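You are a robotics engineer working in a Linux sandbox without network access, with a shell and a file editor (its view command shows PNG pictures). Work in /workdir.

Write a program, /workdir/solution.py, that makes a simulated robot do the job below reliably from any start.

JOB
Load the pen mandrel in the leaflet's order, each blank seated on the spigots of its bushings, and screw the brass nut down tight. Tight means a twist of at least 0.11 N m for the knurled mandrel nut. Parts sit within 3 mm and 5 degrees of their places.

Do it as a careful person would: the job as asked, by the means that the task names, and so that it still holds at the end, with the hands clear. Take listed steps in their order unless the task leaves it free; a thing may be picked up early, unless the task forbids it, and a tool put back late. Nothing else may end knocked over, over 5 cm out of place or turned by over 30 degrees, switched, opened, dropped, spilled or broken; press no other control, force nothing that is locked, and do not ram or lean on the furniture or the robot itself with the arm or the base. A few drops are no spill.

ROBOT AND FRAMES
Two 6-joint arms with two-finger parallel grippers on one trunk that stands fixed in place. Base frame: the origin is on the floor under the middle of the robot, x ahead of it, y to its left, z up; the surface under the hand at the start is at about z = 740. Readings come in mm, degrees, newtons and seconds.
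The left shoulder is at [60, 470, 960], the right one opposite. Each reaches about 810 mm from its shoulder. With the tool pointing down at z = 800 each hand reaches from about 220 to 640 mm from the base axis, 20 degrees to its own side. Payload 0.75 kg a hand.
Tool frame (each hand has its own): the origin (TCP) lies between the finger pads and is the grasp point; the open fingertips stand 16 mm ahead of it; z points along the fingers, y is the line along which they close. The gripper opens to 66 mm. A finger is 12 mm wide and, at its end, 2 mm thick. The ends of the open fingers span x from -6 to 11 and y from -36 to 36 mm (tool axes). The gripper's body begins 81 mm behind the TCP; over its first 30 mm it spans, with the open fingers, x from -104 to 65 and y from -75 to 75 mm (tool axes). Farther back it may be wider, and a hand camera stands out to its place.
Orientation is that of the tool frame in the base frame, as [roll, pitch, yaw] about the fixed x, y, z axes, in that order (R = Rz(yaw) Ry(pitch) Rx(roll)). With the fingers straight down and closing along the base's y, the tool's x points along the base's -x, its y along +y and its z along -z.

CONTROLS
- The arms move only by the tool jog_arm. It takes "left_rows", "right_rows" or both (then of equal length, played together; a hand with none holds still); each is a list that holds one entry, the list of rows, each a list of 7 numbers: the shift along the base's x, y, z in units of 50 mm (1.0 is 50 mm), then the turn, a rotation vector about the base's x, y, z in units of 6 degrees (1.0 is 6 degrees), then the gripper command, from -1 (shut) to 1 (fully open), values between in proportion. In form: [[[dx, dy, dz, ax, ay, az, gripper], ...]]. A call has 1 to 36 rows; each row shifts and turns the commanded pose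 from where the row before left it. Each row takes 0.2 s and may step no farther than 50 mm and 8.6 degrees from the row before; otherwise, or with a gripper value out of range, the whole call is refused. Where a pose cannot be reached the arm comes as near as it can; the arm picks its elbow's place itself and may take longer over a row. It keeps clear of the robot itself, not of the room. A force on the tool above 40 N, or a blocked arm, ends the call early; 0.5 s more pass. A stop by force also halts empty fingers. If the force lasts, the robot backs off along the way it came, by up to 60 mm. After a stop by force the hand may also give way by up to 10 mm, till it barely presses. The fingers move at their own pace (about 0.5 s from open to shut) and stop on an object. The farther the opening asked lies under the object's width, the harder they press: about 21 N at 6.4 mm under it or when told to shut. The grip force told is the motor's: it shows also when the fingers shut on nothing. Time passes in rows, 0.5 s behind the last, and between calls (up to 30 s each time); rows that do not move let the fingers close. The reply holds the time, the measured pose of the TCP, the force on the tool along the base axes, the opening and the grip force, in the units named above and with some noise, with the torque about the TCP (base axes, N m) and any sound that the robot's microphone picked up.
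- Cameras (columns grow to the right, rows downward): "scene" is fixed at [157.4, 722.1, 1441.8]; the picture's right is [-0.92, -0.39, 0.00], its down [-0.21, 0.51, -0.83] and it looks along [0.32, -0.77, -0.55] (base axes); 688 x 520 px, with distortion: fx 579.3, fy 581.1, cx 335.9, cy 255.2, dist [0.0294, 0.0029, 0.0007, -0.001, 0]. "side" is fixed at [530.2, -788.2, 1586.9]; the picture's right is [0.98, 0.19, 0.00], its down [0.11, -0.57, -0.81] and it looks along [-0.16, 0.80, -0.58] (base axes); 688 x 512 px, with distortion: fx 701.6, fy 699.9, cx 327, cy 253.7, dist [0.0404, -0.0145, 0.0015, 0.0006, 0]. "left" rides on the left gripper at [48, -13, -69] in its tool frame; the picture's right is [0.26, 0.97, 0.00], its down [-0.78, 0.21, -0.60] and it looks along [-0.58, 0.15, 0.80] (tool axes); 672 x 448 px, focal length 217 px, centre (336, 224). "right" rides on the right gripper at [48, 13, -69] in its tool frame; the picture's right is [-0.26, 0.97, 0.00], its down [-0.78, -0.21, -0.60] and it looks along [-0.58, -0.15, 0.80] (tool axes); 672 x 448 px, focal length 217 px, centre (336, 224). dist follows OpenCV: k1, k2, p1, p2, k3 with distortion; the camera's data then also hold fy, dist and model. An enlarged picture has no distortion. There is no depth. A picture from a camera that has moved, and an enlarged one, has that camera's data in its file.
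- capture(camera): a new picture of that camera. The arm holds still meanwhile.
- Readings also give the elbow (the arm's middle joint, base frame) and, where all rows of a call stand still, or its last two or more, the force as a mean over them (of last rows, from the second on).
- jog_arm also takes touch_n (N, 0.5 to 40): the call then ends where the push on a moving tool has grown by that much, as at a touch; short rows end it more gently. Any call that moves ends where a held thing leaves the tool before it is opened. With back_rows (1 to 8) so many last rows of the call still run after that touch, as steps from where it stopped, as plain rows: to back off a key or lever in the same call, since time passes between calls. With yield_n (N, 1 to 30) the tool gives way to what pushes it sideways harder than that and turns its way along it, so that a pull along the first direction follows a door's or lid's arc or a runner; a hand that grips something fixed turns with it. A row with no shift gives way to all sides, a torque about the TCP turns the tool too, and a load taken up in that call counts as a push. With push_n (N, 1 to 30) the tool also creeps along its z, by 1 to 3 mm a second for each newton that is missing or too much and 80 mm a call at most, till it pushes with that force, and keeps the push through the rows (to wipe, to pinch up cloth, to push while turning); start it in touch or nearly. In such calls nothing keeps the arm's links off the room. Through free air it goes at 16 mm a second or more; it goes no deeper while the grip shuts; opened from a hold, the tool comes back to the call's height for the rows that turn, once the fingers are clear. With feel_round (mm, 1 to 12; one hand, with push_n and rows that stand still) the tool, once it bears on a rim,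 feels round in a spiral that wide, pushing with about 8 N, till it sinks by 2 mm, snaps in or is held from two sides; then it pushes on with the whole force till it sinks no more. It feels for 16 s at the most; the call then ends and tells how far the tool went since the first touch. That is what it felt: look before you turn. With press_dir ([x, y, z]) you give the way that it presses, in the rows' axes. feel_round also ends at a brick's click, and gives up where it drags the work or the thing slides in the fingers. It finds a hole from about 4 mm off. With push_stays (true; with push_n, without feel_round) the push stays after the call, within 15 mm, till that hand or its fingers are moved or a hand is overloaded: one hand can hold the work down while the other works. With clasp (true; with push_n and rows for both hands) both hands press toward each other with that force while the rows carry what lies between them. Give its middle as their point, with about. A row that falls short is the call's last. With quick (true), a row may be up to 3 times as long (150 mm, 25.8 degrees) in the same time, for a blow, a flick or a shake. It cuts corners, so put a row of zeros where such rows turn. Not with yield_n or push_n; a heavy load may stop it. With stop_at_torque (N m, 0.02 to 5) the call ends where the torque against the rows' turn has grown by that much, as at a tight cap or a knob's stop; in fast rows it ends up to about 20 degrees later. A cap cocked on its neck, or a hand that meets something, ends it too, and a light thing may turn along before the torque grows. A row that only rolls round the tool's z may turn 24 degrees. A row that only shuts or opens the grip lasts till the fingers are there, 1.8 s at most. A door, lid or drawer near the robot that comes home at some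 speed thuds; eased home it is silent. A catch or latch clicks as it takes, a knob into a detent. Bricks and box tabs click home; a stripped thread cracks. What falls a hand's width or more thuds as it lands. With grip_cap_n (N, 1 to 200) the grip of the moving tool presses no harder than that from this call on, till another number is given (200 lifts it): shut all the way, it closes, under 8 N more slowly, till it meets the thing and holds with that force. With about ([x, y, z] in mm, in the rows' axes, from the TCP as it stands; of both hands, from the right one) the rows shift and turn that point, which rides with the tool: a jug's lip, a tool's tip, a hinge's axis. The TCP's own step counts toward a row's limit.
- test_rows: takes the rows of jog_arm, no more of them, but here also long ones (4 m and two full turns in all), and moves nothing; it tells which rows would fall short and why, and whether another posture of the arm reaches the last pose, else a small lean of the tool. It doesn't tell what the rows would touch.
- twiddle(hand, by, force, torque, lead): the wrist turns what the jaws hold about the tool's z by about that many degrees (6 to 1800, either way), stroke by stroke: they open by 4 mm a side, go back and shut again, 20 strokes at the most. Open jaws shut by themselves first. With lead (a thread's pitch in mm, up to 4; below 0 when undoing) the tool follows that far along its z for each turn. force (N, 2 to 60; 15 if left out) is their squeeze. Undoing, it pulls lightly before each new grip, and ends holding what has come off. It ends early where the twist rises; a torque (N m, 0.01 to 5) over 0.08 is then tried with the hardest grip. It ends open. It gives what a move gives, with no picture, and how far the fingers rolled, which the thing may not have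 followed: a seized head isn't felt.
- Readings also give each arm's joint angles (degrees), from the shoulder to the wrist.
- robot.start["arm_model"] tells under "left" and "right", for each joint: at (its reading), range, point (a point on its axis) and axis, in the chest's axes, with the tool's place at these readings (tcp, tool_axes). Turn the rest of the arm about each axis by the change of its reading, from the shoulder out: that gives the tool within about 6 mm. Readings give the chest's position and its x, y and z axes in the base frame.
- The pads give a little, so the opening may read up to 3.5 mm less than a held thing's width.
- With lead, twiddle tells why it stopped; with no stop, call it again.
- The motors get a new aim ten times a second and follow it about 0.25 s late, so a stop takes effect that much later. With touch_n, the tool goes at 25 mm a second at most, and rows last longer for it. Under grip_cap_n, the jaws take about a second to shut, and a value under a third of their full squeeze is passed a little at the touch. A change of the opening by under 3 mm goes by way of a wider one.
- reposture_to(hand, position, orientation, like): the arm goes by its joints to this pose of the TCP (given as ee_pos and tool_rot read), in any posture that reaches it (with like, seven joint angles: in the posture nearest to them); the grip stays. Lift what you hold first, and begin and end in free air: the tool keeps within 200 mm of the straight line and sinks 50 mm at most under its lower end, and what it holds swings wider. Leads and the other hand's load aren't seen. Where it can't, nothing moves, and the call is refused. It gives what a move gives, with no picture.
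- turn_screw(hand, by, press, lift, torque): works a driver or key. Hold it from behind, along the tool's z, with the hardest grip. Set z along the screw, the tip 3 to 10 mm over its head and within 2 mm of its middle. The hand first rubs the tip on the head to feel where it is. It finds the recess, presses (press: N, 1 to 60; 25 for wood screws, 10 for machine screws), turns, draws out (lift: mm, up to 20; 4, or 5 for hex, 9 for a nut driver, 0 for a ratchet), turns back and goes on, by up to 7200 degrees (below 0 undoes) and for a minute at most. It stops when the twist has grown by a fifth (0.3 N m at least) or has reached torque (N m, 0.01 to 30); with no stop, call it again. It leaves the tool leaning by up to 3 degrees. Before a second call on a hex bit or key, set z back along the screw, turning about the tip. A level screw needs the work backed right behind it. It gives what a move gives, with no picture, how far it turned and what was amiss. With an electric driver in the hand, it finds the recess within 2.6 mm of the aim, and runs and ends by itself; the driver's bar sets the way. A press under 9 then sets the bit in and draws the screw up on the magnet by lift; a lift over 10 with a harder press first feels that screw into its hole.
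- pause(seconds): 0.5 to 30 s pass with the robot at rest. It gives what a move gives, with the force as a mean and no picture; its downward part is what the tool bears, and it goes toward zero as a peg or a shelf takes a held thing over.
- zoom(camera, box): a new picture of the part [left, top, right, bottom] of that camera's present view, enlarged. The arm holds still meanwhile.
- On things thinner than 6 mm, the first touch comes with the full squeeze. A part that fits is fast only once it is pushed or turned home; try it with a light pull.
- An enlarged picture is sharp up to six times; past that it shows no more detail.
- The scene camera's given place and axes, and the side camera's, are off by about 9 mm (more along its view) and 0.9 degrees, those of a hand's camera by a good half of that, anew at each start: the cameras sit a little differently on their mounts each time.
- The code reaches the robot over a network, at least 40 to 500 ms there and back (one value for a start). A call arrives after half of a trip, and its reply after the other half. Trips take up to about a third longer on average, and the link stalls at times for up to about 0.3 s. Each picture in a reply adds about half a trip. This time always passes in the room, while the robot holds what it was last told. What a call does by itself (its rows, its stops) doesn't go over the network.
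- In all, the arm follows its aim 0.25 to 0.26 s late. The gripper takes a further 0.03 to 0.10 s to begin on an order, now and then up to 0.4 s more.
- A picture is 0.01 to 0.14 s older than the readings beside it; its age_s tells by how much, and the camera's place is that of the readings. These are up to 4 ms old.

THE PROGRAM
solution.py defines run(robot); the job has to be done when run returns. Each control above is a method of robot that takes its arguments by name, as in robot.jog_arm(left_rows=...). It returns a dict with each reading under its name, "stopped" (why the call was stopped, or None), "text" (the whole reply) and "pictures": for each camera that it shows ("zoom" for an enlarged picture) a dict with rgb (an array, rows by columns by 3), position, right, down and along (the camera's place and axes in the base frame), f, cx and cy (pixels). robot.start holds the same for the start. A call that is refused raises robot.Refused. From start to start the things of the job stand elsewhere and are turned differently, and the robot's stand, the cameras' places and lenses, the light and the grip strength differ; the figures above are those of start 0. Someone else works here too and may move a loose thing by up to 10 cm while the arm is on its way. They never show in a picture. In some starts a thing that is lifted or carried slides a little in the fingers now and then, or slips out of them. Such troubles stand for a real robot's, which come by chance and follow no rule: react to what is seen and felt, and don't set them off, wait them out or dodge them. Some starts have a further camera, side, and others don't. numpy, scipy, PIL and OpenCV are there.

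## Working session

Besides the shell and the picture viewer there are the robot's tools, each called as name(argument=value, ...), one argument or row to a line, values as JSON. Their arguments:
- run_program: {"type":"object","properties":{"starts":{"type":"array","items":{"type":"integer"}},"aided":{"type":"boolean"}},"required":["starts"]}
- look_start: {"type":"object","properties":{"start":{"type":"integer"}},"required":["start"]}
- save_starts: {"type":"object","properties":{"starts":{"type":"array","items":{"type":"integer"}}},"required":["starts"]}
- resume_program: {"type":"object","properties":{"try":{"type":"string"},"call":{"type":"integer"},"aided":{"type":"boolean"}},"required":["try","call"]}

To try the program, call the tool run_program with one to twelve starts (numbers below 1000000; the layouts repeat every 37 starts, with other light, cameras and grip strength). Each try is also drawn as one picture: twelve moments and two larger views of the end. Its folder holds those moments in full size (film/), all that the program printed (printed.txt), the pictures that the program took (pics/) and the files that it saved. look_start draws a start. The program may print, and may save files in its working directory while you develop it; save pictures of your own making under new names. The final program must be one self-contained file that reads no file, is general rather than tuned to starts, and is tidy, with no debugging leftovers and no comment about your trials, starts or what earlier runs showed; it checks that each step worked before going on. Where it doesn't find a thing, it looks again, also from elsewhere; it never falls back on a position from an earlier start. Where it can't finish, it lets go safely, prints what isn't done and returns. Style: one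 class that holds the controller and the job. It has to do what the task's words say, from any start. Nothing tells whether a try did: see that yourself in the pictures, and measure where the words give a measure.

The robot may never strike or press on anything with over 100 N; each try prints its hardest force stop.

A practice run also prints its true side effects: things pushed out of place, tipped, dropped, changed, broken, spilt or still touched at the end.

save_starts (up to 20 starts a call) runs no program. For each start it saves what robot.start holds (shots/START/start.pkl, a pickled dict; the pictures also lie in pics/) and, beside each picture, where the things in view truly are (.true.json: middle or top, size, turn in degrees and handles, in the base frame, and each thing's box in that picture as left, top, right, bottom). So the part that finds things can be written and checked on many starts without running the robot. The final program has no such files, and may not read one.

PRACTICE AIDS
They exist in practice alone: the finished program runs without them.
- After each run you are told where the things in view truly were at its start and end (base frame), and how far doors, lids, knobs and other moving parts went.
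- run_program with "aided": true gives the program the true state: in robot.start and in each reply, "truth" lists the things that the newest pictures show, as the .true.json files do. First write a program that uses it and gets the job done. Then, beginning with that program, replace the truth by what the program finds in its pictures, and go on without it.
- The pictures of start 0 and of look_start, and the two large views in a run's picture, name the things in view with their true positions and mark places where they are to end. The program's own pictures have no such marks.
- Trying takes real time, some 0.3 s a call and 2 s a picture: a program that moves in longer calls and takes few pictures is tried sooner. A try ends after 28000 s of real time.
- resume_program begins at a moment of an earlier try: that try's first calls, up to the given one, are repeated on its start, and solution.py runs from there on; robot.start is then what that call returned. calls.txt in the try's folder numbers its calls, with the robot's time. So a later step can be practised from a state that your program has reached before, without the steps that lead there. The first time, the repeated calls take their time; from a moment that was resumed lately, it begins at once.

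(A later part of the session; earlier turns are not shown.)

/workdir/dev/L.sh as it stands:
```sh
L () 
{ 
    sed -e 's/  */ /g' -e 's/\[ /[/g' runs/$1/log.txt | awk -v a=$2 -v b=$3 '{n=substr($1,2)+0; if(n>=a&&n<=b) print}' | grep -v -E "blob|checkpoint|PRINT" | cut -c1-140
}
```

```bash
cd /workdir && . dev/L.sh; L 041_start156 740 860 | grep -v "glide" | head -16 | cut -c1-130; echo; L 041_start156 960 1010 | grep -v glide| head -14 | cut -c1-250; grep "^\[979" runs/041_start156/log.txt | head -1 | cut -c1-400; echo; L 041_start25 985 1060 | grep -v glide | head -24 | cut -c1-130; echo;  L 041_start35 770 800 | grep -v glide | cut -c1-130
```

```text
[750 994] feel True 21 err [0.2 0.2 -6.5] stall 7 4.38 F [-2.7, -5.3, 0.6] rimz 938.41
[770 1011] feel True 20 err [0.3 0.1 -4.5] stall 10 -3.51 F [2.9, 2.4, 7.2] rimz 931.53
[772 1012] fit#61 seen_on_rod 1 sc 0.68 sz0.0 d [-0. -0.1 -0.3] tilt0.2 tool [4.1 -2.7 12.6]
[773 1014] PLAN nut right (15, 8, 0) 0.64 up1.0
[775 1020] fit#62 refit 1 sc 0.68 sz-0.0 d [0.8 -0.3 -0.1] tilt0.3 tool [12.5 -5.4 67.1]
[781 1025] fit#63 refit 2 sc 0.69 sz-0.9 d [-0.6 -0.1 1.3] tilt0.2 tool [5.5 2.1 30.3]
[794 1038] SAYS jog_arm ['stopped in row 1 (right hand): the held thing left the tool; the commanded pose is now the measured one'
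[794 1038] TROUBLE in advance Runtime the right arm stopped: stopped in row 1 (right hand): the held thing left the tool; the comm
[800 1048] fit#64 seen_on_rod 1 sc 0.22 sz-0.9 d [0.3 2.2 -21.5] tilt5.4 tool [20.1 -2.1 69.8]
[852 1162] STOCK nu[299 15 747]
[852 1162] rod [394.6 -30.9 938.4] 552.03
[852 1162] RECOVERED 8
[852 1162] PLAN nut right (105, 8, 0) 0.64 up1.0
[855 1183] fit#65 refit 1 sc 0.66 sz0.0 d [0.4 0.3 0.3] tilt0.1 tool [12.9 -0.7 66.4]
[860 1187] fit#66 refit 2 sc 0.67 sz-0.8 d [0.3 -0.5 1.3] tilt0.2 tool [4.7 -1. 31.4]

[960 1357] fit#76 seen_on_rod 1 sc 0.68 sz-0.0 d [0.1 0.1 -0.4] tilt0.4 tool [3.3 -1.1 6.4]
[970 1387] stroke right 182.29 False nut [394.9 -30.8 943.2] back [1.1 0.7 9.9]
[971 1387] fit#77 seen_on_rod 1 sc 0.71 sz0.0 d [0.3 0.1 -0.2] tilt0.4 tool [2.1 -0.3 9.9]
[977 1415] stroke right 191.01 False nut [395.2 -30.8 943. ] back [3. 0.6 6. ]
[978 1415] fit#78 seen_on_rod 1 sc 0.73 sz-0.2 d [1.8 2.2 1.5] tilt0.2 tool [-1. -0.7 4.8]
[979 1416] SAYS jog_arm ['right hand out of reach, approached as far as the arm can: row 2 (row 2: the arm is stretched; short by 6.0 mm and
[979 1416] TROUBLE in advance Runtime the right arm stopped: out of reach
[984 1426] fit#79 seen_on_rod 1 sc 0.74 sz-0.0 d [0. 0. -0.2] tilt0.2 tool [16. 2.9 69. ]
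[984 1426] SWEEP right 8.00
[986 1430] fit#80 seen_on_rod 1 sc 0.66 sz-0.1 d [0.5 0.3 -0.2] tilt0.2 tool [6.7 -3.5 39.2]
[997 1460] stroke right 164.80 False nut [394.9 -30.7 941.8] back [-9.5 -4.4 -2.1]
[998 1460] fit#81 seen_on_rod 1 sc 0.71 sz0.0 d [0.2 -0.1 0.1] tilt0.5 tool [1.2 -10.6 -2. ]
[1006 1482] stroke right 145.20 False nut [395. -30.8 941.9] back [-7.5 -3.2 7.6]
[1007 1482] fit#82 seen_on_rod 1 sc 0.68 sz-0.2 d [0.2 0.8 -0.5] tilt0.3 tool [1.8 -8.2 8.4]
[979 1416] SAYS jog_arm ['right hand out of reach, approached as far as the arm can: row 2 (row 2: the arm is stretched; short by 6.0 mm and 3.0 degrees)']

[985 1138] fit#69 seen_on_rod 1 sc 0.70 sz-0.0 d [-0.2 0. -1. ] tilt0.4 tool [-2.5 0.7 18.2]
[993 1168] stroke left 284.76 False nut [443.3 120.9 943.4] back [0.1 -0.7 15.9]
[994 1168] fit#70 seen_on_rod 1 sc 0.70 sz-0.1 d [-0.1 0.1 -0.8] tilt0.4 tool [-0.8 0.1 16.7]
[1004 1202] stroke left 284.53 False nut [443.2 121.1 942.6] back [0.7 1.2 12.9]
[1005 1202] fit#71 seen_on_rod 1 sc 0.69 sz0.1 d [0.1 -0.3 -0.8] tilt0.4 tool [1.6 0.8 13.8]
[1008 1211] SAYS jog_arm ['stopped in row 21 (left hand): the torque grew by the amount asked; the commanded pose is now the measu
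[1011 1219] stroke left 101.07 True nut [443.3 120.8 941.8] back [1.4 1.5 13.8]
[1012 1219] fit#72 seen_on_rod 1 sc 0.70 sz-0.1 d [-0.1 0.3 0.1] tilt0.4 tool [1.5 1.8 13.6]
[1014 1221] stroke left 0.00 False nut [443.2 121.2 941.9] back [0.1 1.1 2.5]
[1015 1221] fit#73 seen_on_rod 1 sc 0.66 sz0.1 d [0.4 -0.5 0. ] tilt0.6 tool [1.8 -0.3 2.4]
[1019 1234] SAYS jog_arm ['stopped in row 24 (left hand): the held thing left the tool; the commanded pose is now the measured one
[1019 1234] TROUBLE in advance Runtime the left arm stopped: stopped in row 24 (left hand): the held thing left the tool; the comm
[1025 1240] fit#74 seen_on_rod 1 sc 0.74 sz-0.0 d [-0.2 0.2 -4. ] tilt0.2 tool [17.9 2.3 55.7]
[1025 1240] SWEEP left 0.00
[1027 1246] fit#75 seen_on_rod 1 sc 0.67 sz0.0 d [-1.2 -0.5 0.3] tilt0.6 tool [2.6 2.1 36.8]
[1033 1254] SAYS jog_arm ['stopped in row 5 (left hand): the torque grew by the amount asked; the commanded pose is now the measur
[1036 1259] stroke left 19.35 True nut [443.2 120.8 941.5] back [1.9 1.4 7.9]
[1037 1259] fit#76 seen_on_rod 1 sc 0.66 sz-0.0 d [0.2 0.2 0.4] tilt0.5 tool [1.6 1.7 7.4]
[1044 1267] SAYS jog_arm ['stopped in row 6 (left hand): the torque grew by the amount asked; the commanded pose is now the measur
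[1047 1272] stroke left 26.10 True nut [443.4 121. 941.9] back [1.9 0.4 13.8]
[1048 1272] fit#77 seen_on_rod 1 sc 0.68 sz0.0 d [-0.3 -0.1 -0.2] tilt0.3 tool [0.8 2.6 14. ]
[1052 1276] SAYS jog_arm ['stopped in row 3 (left hand): the torque grew by the amount asked; the commanded pose is now the measur
[1055 1280] stroke left 2.51 True nut [443.2 120.9 941.7] back [2.6 1.1 12.8]
[1056 1280] fit#78 seen_on_rod 1 sc 0.69 sz-0.0 d [0.1 0.1 -0.2] tilt0.5 tool [1.2 2.7 12.9]

[777 1107] fit#63 refit 2 sc 0.69 sz-0.2 d [0.2 0.3 0.4] tilt0.6 tool [13.7 -0.9 28.5]
[795 1129] fit#64 look_in_hand 1 sc 0.24 sz0.1 d [-2.3 3.3 -5.4] tilt4.6 tool [9.9 -0.7 15.1]
[795 1129] TROUBLE in start_nut Runtime the nut cannot be made out in the fingers
```

```bash
cd /workdir && ls && wc -l src/*.py && cat build.py && cat src/00_head.py src/05_init.py src/10_arm.py src/20_move.py
```

```text
__pycache__
a.txt
alltruth.txt
b.txt
build.py
dev
m.png
m1.png
m2.png
m_scene0.png
m_scene1.png
m_scene2.png
m_scene3.png
pics
runs
shots
sol.py
solution.py
src
start0
truth_util.py
  152 src/00_head.py
   19 src/05_init.py
   68 src/10_arm.py
  126 src/20_move.py
  106 src/30_calib.py
  129 src/40_fit.py
   87 src/50_map.py
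  105 src/60_room.py
  141 src/70_stock.py
  296 src/75_plan.py
  205 src/80_handle.py
  205 src/85_nut.py
 1639 total
import glob
open('/workdir/sol.py','w').write(''.join(open(f).read() for f in sorted(glob.glob('/workdir/src/*.py'))))
"""Loads the pen mandrel in the leaflet's order and screws the brass nut down tight.

Lengths are in millimetres and angles in degrees. The hand cameras survey the table and calibrate the arms; each
part is found by fitting its outline to enlarged pictures, threaded on the rod by sight and checked in its seat.
"""
from itertools import product
from types import SimpleNamespace as Record

import cv2
import numpy as np
from scipy import ndimage, optimize, spatial
from scipy.spatial.transform import Rotation

HANDS = ("left", "right")
SIDE = {"left": 1, "right": -1}
OTHER = {"left": "right", "right": "left"}
X, Y, Z = UPRIGHT = np.eye(3)

# The arm: upper arm with its offset, forearm, wrist to TCP; the joints' ranges; their friction at rest and moving.
UPPER, FOREARM, HAND = np.array([59.55, 0.0, 300.0]), 300.0, 199.7
TOOL_AXES = np.array([[0.0, 0, 1], [0, 1, 0], [-1, 0, 0]])
JOINT_RANGE = np.array([[-120, 120], [-90, 66], [34, 168], [-165, 165], [15, 119], [-165, 165]])
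STRETCHED = 52  # under this angle of the elbow, the arm is hard to steer
FRICTION, SLIDING = np.array([[0.43, 0.62, 0.52, 0.35, 0.25, 0.38], [0.38, 0.6, 0.44, 0.22, 0.15, 0.24]])

# The gripper in its tool frame: a finger as planes (y counted outward from its pad), the body as boxes.
FULL_OPEN = 66.0
PAD = np.array([2.0, 0.0, 10.0])
FINGER = np.array([[0, -1, -0.06, -1.0], [0, 0.94, 0.34, 7.5], [0, 1, 0, 26], [-0.92, 0, 0.4, 9.2],
                   [0.94, 0, 0.34, 12.5], [1, 0, 0, 31], [0, 0, 1, 16], [0, 0, -1, 75]])
BODY = np.array([[[-24, -78, -100], [20, 78, -72]], [[-38, -45, -160], [32, 45, -85]],
                 [[-104, -23, -145], [-35, 23, -93]], [[20, -27, -112], [66, 27, -68]]])
CORNERS = np.array([corner for box in BODY for corner in product(*box.T)])
STAND = np.array([167.0, 0.0, 985.0])  # hands and forearms stay ahead of this x or above this z

# The table, the map of it, and the poses (x, y, z, heading, lean) from which the left hand surveys it.
TABLE = 740.0
MAP_CORNER, MAP_CELLS, CELL = np.array([150.0, -480.0]), (320, 480), 2.0
SURVEY = [(300, 340, 1030, 20, -10), (450, 330, 1020, -50, 0), (460, 200, 1020, 10, 10), (380, 170, 1010, -115, 0),
          (270, 220, 1060, 0, 30), (240, 90, 1010, 10, -5), (370, 40, 1015, -10, 15), (300, -20, 1010, -105, 20),
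          (320, 150, 1010, -50, -15)]
PARK = (260, 460, 1110, 0, 0)

# The mandrel and the peg boards, with heights over the table.
PLATE, BOARD, PEGS = (70, 90, 8), (200, 60, 18), (-72, -24, 24, 72)
COLLAR_TOP, PEG_TOP, ROD_LENGTH, ROD_RADIUS, THREAD, PITCH = 30.0, 40.0, 171.0, 3.0, 11.0, 1.0


def turn(vector):
    """The matrix of a rotation vector."""
    return cv2.Rodrigues(np.radians(np.asarray(vector, float)))[0]


def turn_of(matrix):
    """The rotation vector of a matrix."""
    return np.degrees(Rotation.from_matrix(matrix).as_rotvec())


def norm(vectors):
    return np.linalg.norm(vectors, axis=-1)


def unit(vectors):
    return vectors / np.maximum(norm(vectors), 1e-9)[..., None]


def angle(a, b):
    return np.degrees(np.arctan2(norm(np.cross(a, b)), np.sum(a * b, -1)))


def swing(a, b):
    """The shortest rotation that takes one direction to another."""
    return turn(unit(np.cross(a, b)) * angle(a, b))


def level(heading):
    """The level unit vector with this heading."""
    return np.array([np.cos(np.radians(heading)), np.sin(np.radians(heading)), 0.0])


def heading_of(vector):
    return np.degrees(np.arctan2(vector[1], vector[0]))


def attitude(heading, lean=0.0):
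    """Tool axes with the fingers leaning from straight down toward the heading, the camera behind them."""
    return turn(Z * heading) @ turn(Y * (90 - lean)) @ TOOL_AXES


def cost_of(option):
    return option.cost


def solid(profile, bore=0.0, square=False, **facts):
    """A round or square solid with this profile of (radius, height) pairs, and the points of its edges."""
    profile = np.array(profile, float)
    low, high = profile[[0, -1], 1]
    mouths = [(bore + 0.5, low), (bore, low + 0.5), (bore, high - 0.5), (bore + 0.5, high)] if bore else []
    points, tangents = [], []
    for radius, height in mouths + ([] if square else list(profile)):
        spokes = np.array([level(heading) for heading in np.linspace(0, 360, int(radius * 6) + 8, endpoint=False)])
        points.append(radius * spokes + height * Z)
        tangents.append(np.cross(Z, spokes))
    if square:
        corners = np.array([[-1, 1, 0], [1, 1, 0], [1, 1, 0], [-1, 1, 0]]) * profile[0, 0]
        corners[:, 2] = low, low, high, high
        for quarter, a, b in ((turn(Z * 90 * n), *corners[i:i + 2]) for n in range(4) for i in range(3)):
            points.append(np.linspace(a, b, int(norm(b - a)))[1:-1] @ quarter)
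            tangents.append(np.tile(unit(b - a) @ quarter, (len(points[-1]), 1)))
    walls = [(r0, z0, z1) for (r0, z0), (r1, z1) in zip(profile, profile[1:]) if r0 == r1 and not square]
    return Record(profile=profile, bore=bore, square=square, walls=walls, low=low, high=high,
                  radius=profile[:, 0].max(), points=np.vstack(points), tangents=np.vstack(tangents), **facts)


# Each part: its colour, the stretch of its axis that is gripped, and the stretch that counts in the stack.
SHAPES = {
    "spacer": solid([(7.15, -7), (7.5, -6.65), (7.5, 6.65), (7.15, 7)], 3.3,
                    colour="grey", grip=(-7, 7), stack=(-7, 7), sided=False),
    "end bushing": solid([(7.4, -9), (7.8, -8.6), (7.8, 1.6), (7.4, 2), (4.8, 2), (4.8, 7.5), (4.2, 9)], 3.3,
                         colour="grey", grip=(-9, 2), stack=(-9, 2), sided=True),
    "middle bushing": solid([(4.2, -12.5), (4.8, -11), (4.8, -5.5), (7.4, -5.5), (7.8, -5.1), (7.8, 5.1), (7.4, 5.5),
                             (4.8, 5.5), (4.8, 11), (4.2, 12.5)], 3.3,
                            colour="grey", grip=(-5.5, 5.5), stack=(-5.5, 5.5), sided=False),
    "purple blank": solid([(9.95, -26), (9.95, 26)], 5.2, True,
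                          colour="purple", grip=(-26, 26), stack=(-26, 26), sided=False),
    "yellow blank": solid([(9.95, -22), (9.95, 22)], 5.2, True,
                          colour="yellow", grip=(-22, 22), stack=(-22, 22), sided=False),
    "washer": solid([(10.1, -2.5), (10.5, -2.1), (10.5, 2.1), (10.1, 2.5)], 3.3,
                    colour="grey", grip=(-2.5, 2.5), stack=(-2.5, 2.5), sided=False),
    "nut": solid([(7, -8), (7, -3), (11.9, -3), (11.9, 7.2), (11.4, 8)], 2.9,
                 colour="yellow", grip=(-3, 8), stack=(-8, 8), sided=True),
}
SIZE_GIVE = 0.01
ROD_FOOT = solid([(17, -20), (17, -9), (9, -9), (9, -0.4), (8.6, 0), (ROD_RADIUS, 0), (ROD_RADIUS, 40)])

UPTURNED_BUSHING = solid(SHAPES["end bushing"].profile[::-1] * [1, -1], 3.3, grip=(-2, 9), stack=(-2, 9), sided=True)

# The leaflet's order from the collar up, each part shaped as it stands there.
ORDER = [(kind, SHAPES[kind]) for kind in ("spacer", "end bushing", "purple blank", "middle bushing", "yellow blank")]
ORDER += [("end bushing", UPTURNED_BUSHING)] + [(kind, SHAPES[kind]) for kind in ("spacer", "washer", "nut")]
LOADING_LEANS = (0, 8, 15, 22, 30, 35, 40, 50, 60, 70, 80)  # with these, the camera sees the rod under the part
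ALL_LEANS = (*range(-140, -40, 10), -30, -15, *LOADING_LEANS, *range(90, 150, 10))
STEEPEST = 40  # leaning farther, the gripper's body would meet the table
APPROACH, HOVER, DRAG, SPIGOT = 50.0, 42.0, 32.0, 7.0
PEEP = 28.0  # an opening through which the camera sees what lies under the fingertips
RELAY_COST, MOST_STEPS, MOST_TROUBLES = 2.5, 45, 12
NUT_GRIP, TIGHT = 10.5, 0.13  # the TCP's height over the nut's middle; the torque to reach, in N m


class MandrelLoader:
    """The controller of both arms and the job."""

    def __init__(self, robot):
        self.robot = robot
        self.reading = robot.start
        self.errors = {hand: np.zeros(12) for hand in HANDS}
        self.aim = {hand: self.joints(hand) for hand in HANDS}
        self.trim = {hand: np.zeros(6) for hand in HANDS}
        self.sagging = {hand: True for hand in HANDS}
        self.opening = {hand: FULL_OPEN for hand in HANDS}
        self.creep = {hand: Record(moved=np.zeros(6), way=np.zeros(6), extra=np.zeros(6)) for hand in HANDS}
        self.held = {hand: None for hand in HANDS}
        self.loose, self.loaded, self.boards, self.surveys, self.setbacks = [], [], [], [], []
        self.mandrel, self.relief = None, np.zeros(MAP_CELLS)
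        self.clutter, self.off_table = np.zeros((0, 3)), np.zeros((0, 3))
        self.mounts = {}
        for hand in HANDS:
            view, (place, axes) = self.view_of(hand, robot.start["pictures"][hand]), self.read_pose(hand)
            self.mounts[hand] = Record(place=(view.place - place) @ axes, axes=axes.T @ view.axes,
                                       f=view.f, centre=view.centre, rgb=view.rgb)

    # ---------------------------------------------------------------- kinematics

    @staticmethod
    def shoulder(hand):
        return np.array([60.0, 470.0 * SIDE[hand], 960.0])

    def forward(self, hand, joints):
        """Place and axes of the tool for six joint angles (counted alike for both arms)."""
        base = turn(Z * joints[0])
        forearm = base @ turn(Y * (joints[1] + joints[2] - 90))
        wrist = self.shoulder(hand) + base @ turn(Y * joints[1]) @ UPPER + FOREARM * forearm[:, 0]
        axes = forearm @ turn(X * joints[3]) @ turn(Y * joints[4]) @ turn(X * joints[5]) @ TOOL_AXES
        return wrist + HAND * axes[:, 2], axes

    def inverse(self, hand, place, axes, limits=JOINT_RANGE):
        """The joint angles of a pose, or None where it lies out of reach or beyond the limits."""
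        wrist = place - HAND * axes[:, 2] - self.shoulder(hand)
        upper, bend = norm(UPPER), np.arctan2(UPPER[0], UPPER[2])
        cosine = (wrist @ wrist - upper ** 2 - FOREARM ** 2) / (2 * upper * FOREARM)
        if abs(cosine) > 1:
            return None
        elbow = np.arccos(cosine)
        lift = np.arctan2(norm(wrist[:2]), wrist[2]) - np.arctan2(FOREARM * np.sin(elbow), upper + FOREARM * cosine)
        arm = np.array([heading_of(wrist), np.degrees(lift - bend), np.degrees(elbow + bend)])
        m = (turn(Z * arm[0]) @ turn(Y * (arm[1] + arm[2] - 90))).T @ axes @ TOOL_AXES.T
        joints = np.r_[arm, np.degrees([np.arctan2(m[1, 0], -m[2, 0]), np.arccos(np.clip(m[0, 0], -1, 1)),
                                        np.arctan2(m[0, 1], m[0, 2])])]
        return joints if ((joints >= limits[:, 0]) & (joints <= limits[:, 1])).all() else None

    def jacobian(self, hand, joints, point):
        """Shift of a point that rides on the tool, and the tool's turn, for one degree of each joint."""
        place, axes = self.forward(hand, joints)
        columns = []
        for step in np.eye(6) * 0.01:
            p, r = self.forward(hand, joints + step)
            columns.append(np.r_[p - place + (r - axes) @ point, turn_of(r @ axes.T)] / 0.01)
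        return np.array(columns).T

    def read_joints(self, hand):
        joints = np.delete(self.reading[hand + "_joint angles"], 2)
        return joints * [-SIDE[hand], 1, 1, -SIDE[hand], 1, -SIDE[hand]]

    def read_pose(self, hand):
        axes = Rotation.from_euler("xyz", self.reading[hand + "_tool_rot"], degrees=True).as_matrix()
        return np.array(self.reading[hand + "_ee_pos"]), axes

    def corrected(self, hand, joints, place, axes, offsets):
        """Where a frame that is read to ride on the hand truly is, given the joints' offsets."""
        read_place, read_axes = self.forward(hand, joints)
        true_place, true_axes = self.forward(hand, joints + offsets)
        change = true_axes @ read_axes.T
        return true_place + change @ (place - read_place), change @ axes

    def pose(self, hand):
        """The true place and axes of the tool."""
        return self.corrected(hand, self.read_joints(hand), *self.read_pose(hand), self.errors[hand][:6])

    def where(self, hand, point=PAD):
        """Where a point of the tool truly is."""
        place, axes = self.pose(hand)
        return place + axes @ point

    def joints(self, hand):
        """The true joint angles."""
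        rough = self.read_joints(hand) + self.errors[hand][:6]
        fine = self.inverse(hand, *self.pose(hand), JOINT_RANGE + [-15, 15])
        return rough if fine is None or np.abs(fine - rough).max() > 0.5 else fine

    # ---------------------------------------------------------------- moving

    def call(self, name, **arguments):
        reply = getattr(self.robot, name)(**arguments)
        if "left_ee_pos" in reply:
            self.reading = reply
        return reply

    def sag(self, hand, joints):
        """How far the joints hang past their command; from its first stop on, the robot makes up for the weight."""
        upper, forearm = np.sin(np.radians([joints[1] + 11, joints[1] + joints[2]])) * self.sagging[hand]
        return self.trim[hand] + [0, 0.9 * upper + 0.65 * forearm, 0.4 * forearm, 0, 0, 0]

    def command(self, hand, joints):
        """The pose to command for these true joint angles."""
        return self.forward(hand, joints - self.sag(hand, joints) - self.errors[hand][:6])

    def retrim(self, hand, change):
        """Takes note that the standing command means joint angles that differ so much from those assumed."""
        self.trim[hand], self.aim[hand] = self.trim[hand] + change, self.aim[hand] + change

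    def rows_between(self, hand, start, goal, pace):
        """Rows that take the joints evenly from one set of true angles to another."""
        count = 1
        while True:
            poses = [self.command(hand, joints) for joints in np.linspace(start, goal, count + 1)]
            rows = np.array([[*((p1 - p0) / 50), *(turn_of(r1 @ r0.T) / 6)]
                             for (p0, r0), (p1, r1) in zip(poses, poses[1:])])
            excess = max(norm(rows[:, :3]).max() / 0.8, norm(rows[:, 3:]).max() / 1.35,
                         np.abs(goal - start).max() / count / 9) / pace
            if excess <= 1:
                return rows.tolist()
            count = int(count * excess) + 1

    def play(self, hand, path, pace=1.0, rest=0, **options):
        """Commands a path of true joint angles. Tells whether a torque ended it; any other stop is a trouble."""
        rows = []
        for goal in path:
            rows += self.rows_between(hand, self.aim[hand], goal, pace)
            self.aim[hand] = goal
        rows += [[0.0] * 6] * rest
        grip = float(np.clip(2 * self.opening[hand] / FULL_OPEN - 1, -1, 1))
        for first in range(0, len(rows), 36):
            reply = self.call("jog_arm", **{hand + "_rows": [[row + [grip] for row in rows[first:first + 36]]]},
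                              **options)
            if reply["stopped"] or "out of reach" in reply["text"]:
                self.aim[hand], self.trim[hand] = self.joints(hand), np.zeros(6)
                self.sagging[hand] &= not reply["stopped"]
                if "torque grew" in reply["text"]:
                    return True
                raise RuntimeError(f"the {hand} arm stopped: {reply['stopped'] or 'out of reach'}")
        return False

    def set_opening(self, hand, width, **options):
        self.opening[hand] = min(width, FULL_OPEN)
        self.play(hand, [], rest=1, **options)
        return self.reading[hand + "_width"]

    def take_up_slack(self, hand):
        """In free air each joint rests within its friction band of the command: keeps the known command there."""
        lag = self.aim[hand] - self.joints(hand)
        self.retrim(hand, np.clip(lag, -FRICTION, FRICTION) - lag)

    def rise(self, hand, height):
        """Moves the hand straight up by so much (or down), as far as the arm reaches."""
        self.take_up_slack(hand)
        (place, axes), path = self.forward(hand, self.aim[hand]), []
        for share in np.linspace(0, 1, int(abs(height) / 15) + 2)[1:]:
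            joints = self.inverse(hand, place + share * height * Z, axes, JOINT_RANGE + [-5, 5])
            if joints is None:
                break
            path.append(joints)
        self.play(hand, path)
        self.take_up_slack(hand)

    def nudge(self, hand, point, target, axes, care=1.0):
        """One short step of a point of the tool to a target, made against the joints' friction.

        A big joint jumps when it breaks loose, so the more care is asked, the more the wrist does in its stead.
        """
        joints, creep = self.joints(hand), self.creep[hand]
        weights = np.array([2.0, 2.0, 1.0, 1.0, 1.0, 0.5])
        slopes = self.jacobian(hand, joints, point) * weights[:, None]
        miss = np.r_[target - self.where(hand, point), turn_of(axes @ self.pose(hand)[1].T)] * weights
        options = []
        for used in product((False, True), repeat=3):
            columns = slopes * np.r_[used, 1, 1, 1]
            step = np.linalg.solve(columns.T @ columns + 0.3 * np.eye(6), columns.T @ miss)
            jumps = np.where(step * creep.moved > 0.02, 0.08, 0.22)[:3] * used * norm(slopes.T)[:3]
            options.append((np.sum((miss - slopes @ step) ** 2) + care * np.sum(jumps ** 2), step))
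        step = min(options, key=lambda option: option[0])[1]
        way = np.sign(step) * (np.abs(step) > 0.07)
        creep.extra *= way == creep.way
        resting = np.clip(self.aim[hand] - joints, -0.4 * FRICTION, 0.4 * FRICTION)
        lead = way * (np.maximum(np.abs(step) + SLIDING, FRICTION) + creep.extra)
        goal = joints + np.where(way == 0, resting, lead)
        self.play(hand, [(self.aim[hand] + goal) / 2, goal] if joints[2] < STRETCHED else [goal])
        after = self.joints(hand)
        creep.moved, creep.way = after - joints, way
        going = creep.moved * way > np.maximum(0.1, 0.5 * np.abs(step))
        sliding = np.sign(creep.moved) * (going | (np.abs(creep.moved) > 0.2) & (np.arange(6) < 3))
        surplus = np.abs(sliding) * (after + sliding * SLIDING - self.aim[hand])
        straining = norm(self.reading[hand + "_ft_force"]) > 20
        self.retrim(hand, -0.3 * self.trim[hand] if straining else np.where(going, 0.6, 0.3) * surplus)
        creep.extra = ~going * np.minimum(creep.extra + 0.3 * FRICTION, 2 * FRICTION)

    def land(self, hand, point, target, axes):
        """Lowers a point of the tool gently until it is near a target or bears. Returns how far short it is."""
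        return self.glide(hand, point, target, axes, step=2, within=2, patience=4)

    def glide(self, hand, point, target, axes, step=3.0, within=0.7, patience=7):
        """Takes a point of the tool up or down to a target in short steps. Returns how far short it was stopped."""
        way, stalled = np.sign(target[2] - self.where(hand, point)[2]), 0
        for _ in range(int(abs(target[2] - self.where(hand, point)[2]) / step) + 5 + patience):
            place = self.where(hand, point)
            miss = target - place
            there = way * miss[2] < max(within, 1)
            if there and norm(miss[:2]) < within or stalled >= patience:
                break
            within += 0.1 * there
            aside = miss[:2] * 6 / max(norm(miss[:2]), 6)
            rise = np.clip(miss[2] if abs(miss[2]) < 2 else 0.7 * miss[2], -step, step)
            self.nudge(hand, point, place + np.r_[aside, rise], axes, 1.0 if abs(miss[2]) < 2.5 * step else 0.1)
            stalled = (stalled + 1) * (way * miss[2] > 1.5 and way * (self.where(hand, point) - place)[2] < 0.4)
        return way * (target[2] - self.where(hand, point)[2])
```

```bash
cd /workdir && cat src/30_calib.py src/40_fit.py src/50_map.py
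```

```text
    # ---------------------------------------------------------------- cameras

    def view_of(self, hand, picture):
        """A hand camera's picture with its true place and axes."""
        left, _, right = np.linalg.svd(np.stack([picture["right"], picture["down"], picture["along"]], 1))
        view = Record(hand=hand, rgb=np.asarray(picture["rgb"]), f=picture["f"], joints=self.read_joints(hand),
                      centre=np.array([picture["cx"], picture["cy"]]) - 0.5, read_pose=self.read_pose(hand),
                      read=(np.array(picture["position"], float), left @ right), width=self.reading[hand + "_width"])
        return self.place_view(view)

    def place_view(self, view):
        errors = self.errors[view.hand]
        view.place, view.axes = self.camera_pose(view, errors)
        view.pose = self.corrected(view.hand, view.joints, *view.read_pose, errors[:6])
        return view

    def camera_pose(self, view, errors):
        place, axes = view.read
        tool = view.read_pose[1]
        return self.corrected(view.hand, view.joints, place + tool @ errors[6:9],
                              turn(tool @ errors[9:]) @ axes, errors[:6])

    def capture(self, hand):
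        return self.view_of(hand, self.call("capture", camera=hand)["pictures"][hand])

    def camera_at(self, hand, place, axes, width=FULL_OPEN):
        """The hand's camera with the tool at this true pose, without a picture."""
        mount, errors = self.mounts[hand], self.errors[hand]
        return Record(place=place + axes @ (mount.place + errors[6:9]), axes=axes @ turn(errors[9:]) @ mount.axes,
                      f=mount.f, centre=mount.centre, rgb=mount.rgb, pose=(place, axes), width=width)

    def zoom(self, hand, point, span):
        """An enlarged picture that shows about this many millimetres around a point."""
        camera = self.camera_at(hand, *self.pose(hand))
        size = 2 * camera.centre + 1
        spread = self.project(camera, point + span / 2 * np.r_[np.eye(3), -np.eye(3)])
        half = size / 2 * np.clip(np.max(np.ptp(spread, axis=0) / size), 1 / 6, 0.9)
        middle = np.clip(self.project(camera, point) + 0.5, half, size - half)
        box = [float(edge) for edge in np.r_[middle - half, middle + half]]
        return self.view_of(hand, self.call("zoom", camera=hand, box=box)["pictures"]["zoom"])

    @staticmethod
    def project(view, points):
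        local = (points - view.place) @ view.axes
        return view.centre + view.f * local[..., :2] / np.maximum(local[..., 2:], 1.0)

    @staticmethod
    def rays(view, pixels):
        flat = (np.asarray(pixels, float) - view.centre) / view.f
        return unit(np.concatenate([flat, np.ones_like(flat[..., :1])], -1)) @ view.axes.T

    # ---------------------------------------------------------------- self-calibration

    def match_features(self, views):
        """Pairs of rays (in camera axes) that show the same feature in two views."""
        sift, features, pairs = cv2.SIFT_create(700, contrastThreshold=0.012, enable_precise_upscale=True), [], []
        for view in views:
            grey = cv2.cvtColor(view.rgb, cv2.COLOR_RGB2GRAY)
            grey = np.clip(grey * (200 / np.percentile(grey, 97)), 0, 255).astype(np.uint8)
            away_from_fingers = cv2.erode((cv2.blur(grey, (5, 5)) > 45).astype(np.uint8), np.ones((5, 5)))
            points, codes = sift.detectAndCompute(grey, away_from_fingers)
            features.append((self.rays(view, [point.pt for point in points]), unit(np.sqrt(codes))))
        for i, first in enumerate(views):
            for j, second in enumerate(views[:i]):
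                (a, codes_a), (b, codes_b) = features[i], features[j]
                likeness = codes_a @ codes_b.T
                likeness[np.abs(unit(np.cross(second.place - first.place, a)) @ b.T) > 0.16] = 0
                best = likeness.argmax(1)
                top = -np.partition(-likeness, 1, axis=1)[:, :2]
                good = (1 - top[:, 0] < 0.55 * (1 - top[:, 1])) & (likeness.argmax(0)[best] == np.arange(len(a)))
                a, b = a[good] @ first.axes, b[best[good]] @ second.axes
                if len(a) < 15 or norm(second.place - first.place) < 30:
                    continue
                _, fits = cv2.findEssentialMat(a[:, :2] / a[:, 2:], b[:, :2] / b[:, 2:], np.eye(3),
                                               cv2.RANSAC, 0.99, 0.004)
                if fits is not None and fits.sum() >= 12:
                    fits = fits[:, 0] > 0
                    pairs.append(np.c_[np.tile([i, j], (fits.sum(), 1)), a[fits], b[fits]][:60])
        return np.concatenate(pairs)

    def calibrate(self, views):
        """Finds the joints' offsets and the cameras' mounts that make the rays to shared features meet."""
        pairs = self.match_features(views)
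        i, j = pairs[:, :2].astype(int).T
        spread = np.tile([1.0, 0.3, 0.3, 3.0, 2.0, 2.5, 6, 6, 8, 0.5, 0.5, 0.5], 2)

        def misses(errors):
            poses = [self.camera_pose(v, errors[:12] if v.hand == "left" else errors[12:]) for v in views]
            places, axes = (np.array(column) for column in zip(*poses))
            a, b = np.einsum("nij,nj->ni", axes[i], pairs[:, 2:5]), np.einsum("nij,nj->ni", axes[j], pairs[:, 5:])
            base = unit(places[j] - places[i])
            return (np.cross(a, b) * base).sum(1) / np.hypot(norm(np.cross(a, base)), norm(np.cross(b, base)))

        errors = np.zeros(24)
        for scale in np.maximum(0.04 * 0.8 ** np.arange(32), 0.0015):
            miss = misses(errors)
            slopes = np.stack([misses(errors + step) - miss for step in np.eye(24) * 0.01], 1) / 0.01
            weighted = slopes.T / (scale ** 2 + miss ** 2) / 6
            errors -= np.linalg.solve(weighted @ slopes + np.diag(spread ** -2), weighted @ miss + errors / spread ** 2)
        for hand, found in zip(HANDS, errors.reshape(2, 12)):
            self.aim[hand] = self.aim[hand] + found[:6] - self.errors[hand][:6]
            self.errors[hand] = found
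        for view in views:
            self.place_view(view)
        return np.degrees(np.median(np.abs(misses(errors))))

    # ---------------------------------------------------------------- fitting outlines

    @staticmethod
    def behind_fingers(view, points, margin=0.7):
        """Which of these points the hand's own fingers hide from its camera."""
        place, axes = view.pose
        hidden = np.zeros(points.shape[:-1], bool)
        for side in (-1, 1):
            far, near = ((((p - place) @ axes) * [1, side, 1] - Y * view.width / 2) @ FINGER[:, :3].T
                         - FINGER[:, 3] - margin for p in (points, view.place))
            crossing = far / (far - near + 1e-9)
            enters = np.where(far > 0, np.where(near > 0, 9, crossing), 0).max(-1)
            hidden |= enters < np.where((far <= 0) & (near > 0), crossing, 1).min(-1)
        return hidden

    @staticmethod
    def inside(shape, points):
        radial, heights = norm(points[..., :2]), points[..., 2]
        reach = np.abs(points[..., :2]).max(-1) if shape.square else radial
        outer = np.minimum(*(np.interp(heights + d, *shape.profile.T[::-1], 0, 0) for d in (-0.1, 0.1)))
        bore = shape.bore + np.clip(np.abs(heights) - shape.high + 0.5, 0, 0.5) if shape.bore else -1
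        return (reach < outer - 0.1) & (radial > bore + 0.05)

    def outline(self, shape, place, axes, view):
        """The edges of a solid that a view shows: points in the room, their pixels and the edges' normals there."""
        eye = (view.place - place) @ axes
        points, tangents = [shape.points], [shape.tangents]
        for (radius, low, high), side in product(shape.walls, (-1, 1)):
            heights = np.linspace(low, high, min(int(high - low) * 2 + 3, 60))[1:-1, None]
            spoke = level(heading_of(eye) + side * np.degrees(np.arccos(min(radius / norm(eye[:2]), 1))))
            points.append(radius * spoke + heights * Z)
            tangents.append(np.tile(Z, (len(heights), 1)))
        points, tangents = np.vstack(points), np.vstack(tangents)
        sight = points[:, None] + unit(eye - points)[:, None] * np.geomspace(0.4, 40, 14)[:, None]
        world = place + points @ axes.T
        pixels = self.project(view, world)
        seen = ~self.inside(shape, sight).any(1) & ~self.behind_fingers(view, world) & self.framed(view, pixels)
        along = unit(self.project(view, world[seen] + 0.1 * tangents[seen] @ axes.T) - pixels[seen])
        return world[seen], pixels[seen], along[:, ::-1] * [-1, 1]

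    @staticmethod
    def framed(view, pixels, margin=2):
        return ((pixels > margin) & (pixels < np.array(view.rgb.shape[1::-1]) - margin)).all(-1)

    @staticmethod
    def edges(view):
        """Strength and doubled direction of the edges in a picture, evened out against their surroundings."""
        if not hasattr(view, "edges"):
            image = cv2.GaussianBlur(np.log(view.rgb.astype(np.float32) + 15), (0, 0), 1.0)
            gx, gy = cv2.Sobel(image, -1, 1, 0), cv2.Sobel(image, -1, 0, 1)
            xx, yy, xy = (gx * gx).sum(2), (gy * gy).sum(2), (gx * gy).sum(2)
            scale = 0.5 * (xx + yy) + cv2.GaussianBlur(xx + yy, (0, 0), 2.5) + 8 * np.median(xx + yy) + 1e-6
            view.edges = np.dstack([xx - yy, 2 * xy]) / scale[..., None]
            view.soft_edges = cv2.GaussianBlur(view.edges, (0, 0), 2)
        return view.edges

    @staticmethod
    def sample(image, pixels):
        return cv2.remap(image, pixels.astype(np.float32), None, cv2.INTER_LINEAR)

    def response(self, edges, pixels, normals):
        """How well the edges at these pixels (rows of them, one column for each normal) agree with the normals."""
        doubled = np.c_[normals[:, 0] ** 2 - normals[:, 1] ** 2, 2 * normals[:, 0] * normals[:, 1]]
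        return (self.sample(edges, pixels) * doubled).sum(2)

    def spots(self, shape, place, axes, view, reach, count):
        """Searches this far round a place for where the outline agrees best with a view: (score, place) pairs."""
        self.edges(view)
        distance, found = norm(place - view.place), [(0.0, place)]
        step = 4 * distance ** 2 / view.f / max(shape.radius, shape.high, 5)
        span = int(reach * view.f / distance / 3) + 1
        shifts = np.mgrid[-span:span + 1, -span:span + 1].reshape(2, -1).T * 3
        for depth in np.arange(-int(reach / step), int(reach / step) + 1) * step:
            start = place + depth * unit(place - view.place)
            _, pixels, normals = self.outline(shape, start, axes, view)
            if len(pixels) > 20:
                scores = self.response(view.soft_edges, pixels[::2] + shifts[:, None], normals[::2]).mean(1)
                peaks = scores == ndimage.maximum_filter(scores.reshape(2 * span + 1, -1), 5).ravel()
                rays = self.rays(view, self.project(view, start) + shifts[peaks])
                found += zip(scores[peaks], view.place + (distance + depth) * rays)
        return sorted(found, key=lambda spot: -spot[0])[:count]

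    def fit(self, shape, places, axes, views, tilt=0.01, shift=8.0, prior=None):
        """Draws a solid's outline from where each view shows it onto the nearest edges.

        It may turn, and shift from the prior place, by about so much; its size and each view's aim may be a little off.
        """
        across = [UPRIGHT * 1.01 - np.outer(*[unit(p - view.place)] * 2) for p, view in zip(places, views)]
        place = np.linalg.solve(sum(across), sum(a @ p for a, p in zip(across, places)))
        aims = [self.project(view, p) - self.project(view, place) for p, view in zip(places, views)]
        moved = np.r_[np.zeros(3) if prior is None else place - prior, np.zeros(4), np.ravel(aims)]
        give = np.repeat([0.003 * view.f if len(views) > 1 else 0.01 for view in views], 2)
        stiffness = np.diag(np.r_[np.broadcast_to(shift, 3), np.broadcast_to(tilt, 3), SIZE_GIVE, give] ** -2.0)
        for width in (5, 4, 3, 3, 2, 2, 1.5, 1.5, 1, 1, 1):
            normal, pull, scores = stiffness.copy(), -stiffness @ moved, np.zeros(len(views))
            offsets = np.linspace(-2.5, 2.5, 21) * width
            for i, view in enumerate(views):
                world, pixels, normals = self.outline(shape, place, axes, view)
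                if len(pixels) < 20:
                    continue
                spokes, own = world - place, slice(7 + 2 * i, 9 + 2 * i)
                drawn = self.project(view, world + moved[6] * spokes) + moved[own]
                found = self.response(self.edges(view), drawn + offsets[:, None, None] * normals, normals)
                weights = np.maximum(found, 0) ** 4 * np.exp(-0.5 * (offsets[:, None] / width) ** 2)
                total = weights.sum(0) + 1e-9
                slopes = np.zeros((len(moved), len(pixels)))
                slopes[own] = normals.T
                for row, motion in enumerate([*UPRIGHT, *(np.cross(np.radians(a), spokes) for a in UPRIGHT), spokes]):
                    slopes[row] = ((self.project(view, world + 0.01 * motion) - pixels) * normals).sum(1) / 0.01
                weighted = slopes * total / (total + 0.1) / (2 * width) ** 2
                normal += weighted @ slopes.T
                pull += weighted @ (offsets @ weights / total)
                scores[i] = found[10].mean() * self.framed(view, self.project(view, place))
            step = 1.3 * np.linalg.solve(normal, pull)
            moved, place, axes = moved + step, place + step[:3], turn(step[3:6]) @ axes
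        return Record(shape=shape, place=place, axes=axes, score=scores.mean(), latest=scores[-1], size=moved[6])

    def find(self, shape, place, postures, views, reach, keep=1, peaks=1, **options):
        """Spots a solid near a place in each of these postures, fits the likeliest and returns the best.

        With a prior place, a fit counts for the less the farther it lies from there and from the first posture.
        """
        tries = [(spots, axes) for axes in postures
                 for spots in product(*(self.spots(shape, place, axes, view, reach, peaks) for view in views))]
        tries.sort(key=lambda entry: -sum(score for score, _ in entry[0]))
        fits = [self.fit(shape, [p for _, p in spots], axes, views, **options) for spots, axes in tries[:keep]]
        return max(fits, key=lambda found: found.score - 0.01 * ("prior" in options) * (
            norm(found.place - place) + 0.6 * angle(found.axes[:, 2], postures[0][:, 2])))

    # ---------------------------------------------------------------- mapping the table

    @staticmethod
    def ground(cells, height=TABLE):
        """The points over these cells of the map."""
        cells = np.asarray(cells, float)
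        return np.concatenate([MAP_CORNER + CELL * cells, np.broadcast_to(height, cells.shape[:-1])[..., None]], -1)

    def colours(self, view):
        """Layers of a wide picture: what is in sight at all, and which colour it has compared with the bare table."""
        logs = np.log(cv2.GaussianBlur(view.rgb.astype(np.float32), (0, 0), 0.6) + 8)
        tones = np.dstack([logs.mean(2), logs[..., 0] - logs[..., 1], logs[..., 1] - logs[..., 2]])
        rays = self.rays(view, np.stack(np.meshgrid(*(np.arange(1.5, n, 4) for n in logs.shape[1::-1])), -1))
        clear = (rays[..., 2] < -0.35) & ~self.behind_fingers(view, view.place + 200 * rays, 4)
        floor = view.place + rays * ((TABLE - view.place[2]) / np.minimum(rays[..., 2:], -0.1))
        samples = tones[1::4, 1::4][clear & (np.abs(floor[..., :2] - [430, 50]) < [130, 350]).all(-1)]
        bare = samples[norm((samples - np.median(samples, 0))[:, 1:]) < 0.12]
        bright, red, yellow = np.moveaxis(tones - np.median(bare, 0), 2, 0)
        warm = red + yellow
        seen = clear.repeat(4, 0).repeat(4, 1)
        layers = dict(seen=seen, bare=(warm < 0.07) & (red < 0.1) & (bright > -0.45),
                      plate=np.clip(-warm / 0.1, 0, 1) * (bright < -0.1), purple=(red > 0.3) & (yellow < 0.1),
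                      wood=(np.abs(red - 0.42) < 0.2) & (np.abs(yellow - 0.53) < 0.2),
                      yellow=(yellow > 0.6) & (yellow > 1.8 * red),
                      grey=((warm > 0.08) | (bright < -0.7)) & (red < 0.28) & (yellow < 0.33))
        return {name: (255 * layer * seen).astype(np.uint8) for name, layer in layers.items()}

    def votes(self, views, name, height):
        """For each cell at this height, the share of the views that see it in this colour."""
        total = np.zeros((*MAP_CELLS, 2), np.float32)
        for view in views:
            lens = np.array([[view.f, 0, view.centre[0]], [0, view.f, view.centre[1]], [0, 0, 1]])
            plane = np.c_[CELL * Y, CELL * X, np.r_[MAP_CORNER, height] - view.place]
            total += cv2.warpPerspective(cv2.merge([view.layers[name], view.layers["seen"]]),
                                         lens @ view.axes.T @ plane, MAP_CELLS[::-1],
                                         flags=cv2.INTER_LINEAR | cv2.WARP_INVERSE_MAP) / np.float32(255)
        return total[..., 0] / np.maximum(total[..., 1], 2.5), total[..., 1]

    def rectangles(self, votes, size, count):
        """The best rectangles of this size in a map of votes."""
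        along = np.mgrid[-56:57, -56:57].transpose(1, 2, 0) * CELL
        best, headings = np.full(MAP_CELLS, -1.0), np.zeros(MAP_CELLS)
        for heading in range(-90, 90, 2):
            out = (np.abs(along @ turn(Z * heading)[:2, :2]) - np.divide(size[:2], 2)).max(-1)
            inner, outer = np.clip(0.5 - out / CELL, 0, 1), (out > 0) & (out < 8)
            score = cv2.filter2D(votes, -1, inner / inner.sum() - 0.6 * outer / outer.sum())
            headings[score > best] = heading
            best = np.maximum(best, score)
        found = []
        for _ in range(count):
            cell = np.unravel_index(best.argmax(), MAP_CELLS)
            found.append(Record(place=self.ground(cell), axes=turn(Z * headings[cell]), size=size, score=best[cell]))
            offsets = (self.ground(np.stack(np.indices(MAP_CELLS), -1)) - found[-1].place) @ found[-1].axes
            best[(np.abs(offsets[..., :2]) < np.multiply(size[:2], 0.9)).all(-1)] = -1
        return found

    def blobs(self, views):
        """Small things of the parts' colours, the clearest first."""
        found = []
        heights = TABLE + np.arange(6, 50, 4)
        for colour in ("purple", "yellow", "grey"):
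            votes = np.array([self.votes(views, colour, height)[0] for height in heights])
            size = 1.8 if colour == "grey" else 3.0
            contrast = ndimage.gaussian_filter(votes, (0.5, size, size)) - 0.8 * ndimage.gaussian_filter(
                votes, (0.5, 3.5 * size, 3.5 * size))
            peaks = (contrast == ndimage.maximum_filter(contrast, (23, 13, 13))) & (contrast > 0.3)
            for layer, *cell in np.argwhere(peaks):
                found.append(Record(colour=colour, place=self.ground(cell, heights[layer]),
                                    strength=contrast[layer, cell[0], cell[1]]))
        return sorted(found, key=lambda blob: -blob.strength)

    def table_top(self, views):
        """Which cells of the map lie behind the table's front edge."""
        return np.maximum.accumulate(cv2.blur(self.votes(views, "bare", TABLE)[0], (5, 5)) > 0.6, axis=0)

    def heights(self, views):
        """A map of how high things may stand: space is free where a camera saw the bare table through it."""
        standing, heights = self.table_top(views), np.zeros(MAP_CELLS, np.float32)
        for height in np.r_[6:60:6, 60:120:10, 120:280:20]:
            bare, seen = self.votes(views, "bare", TABLE + height)
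            standing &= (bare < 0.1) & (seen > 1.5)
            heights[standing] = height + 6
        heights = cv2.morphologyEx(heights, cv2.MORPH_OPEN, np.ones((3, 3)))
        for row in range(1, len(heights)):
            heights[row] = np.minimum(heights[row], np.maximum(heights[row - 1], 40) + 2.5 * CELL)
        return heights
```

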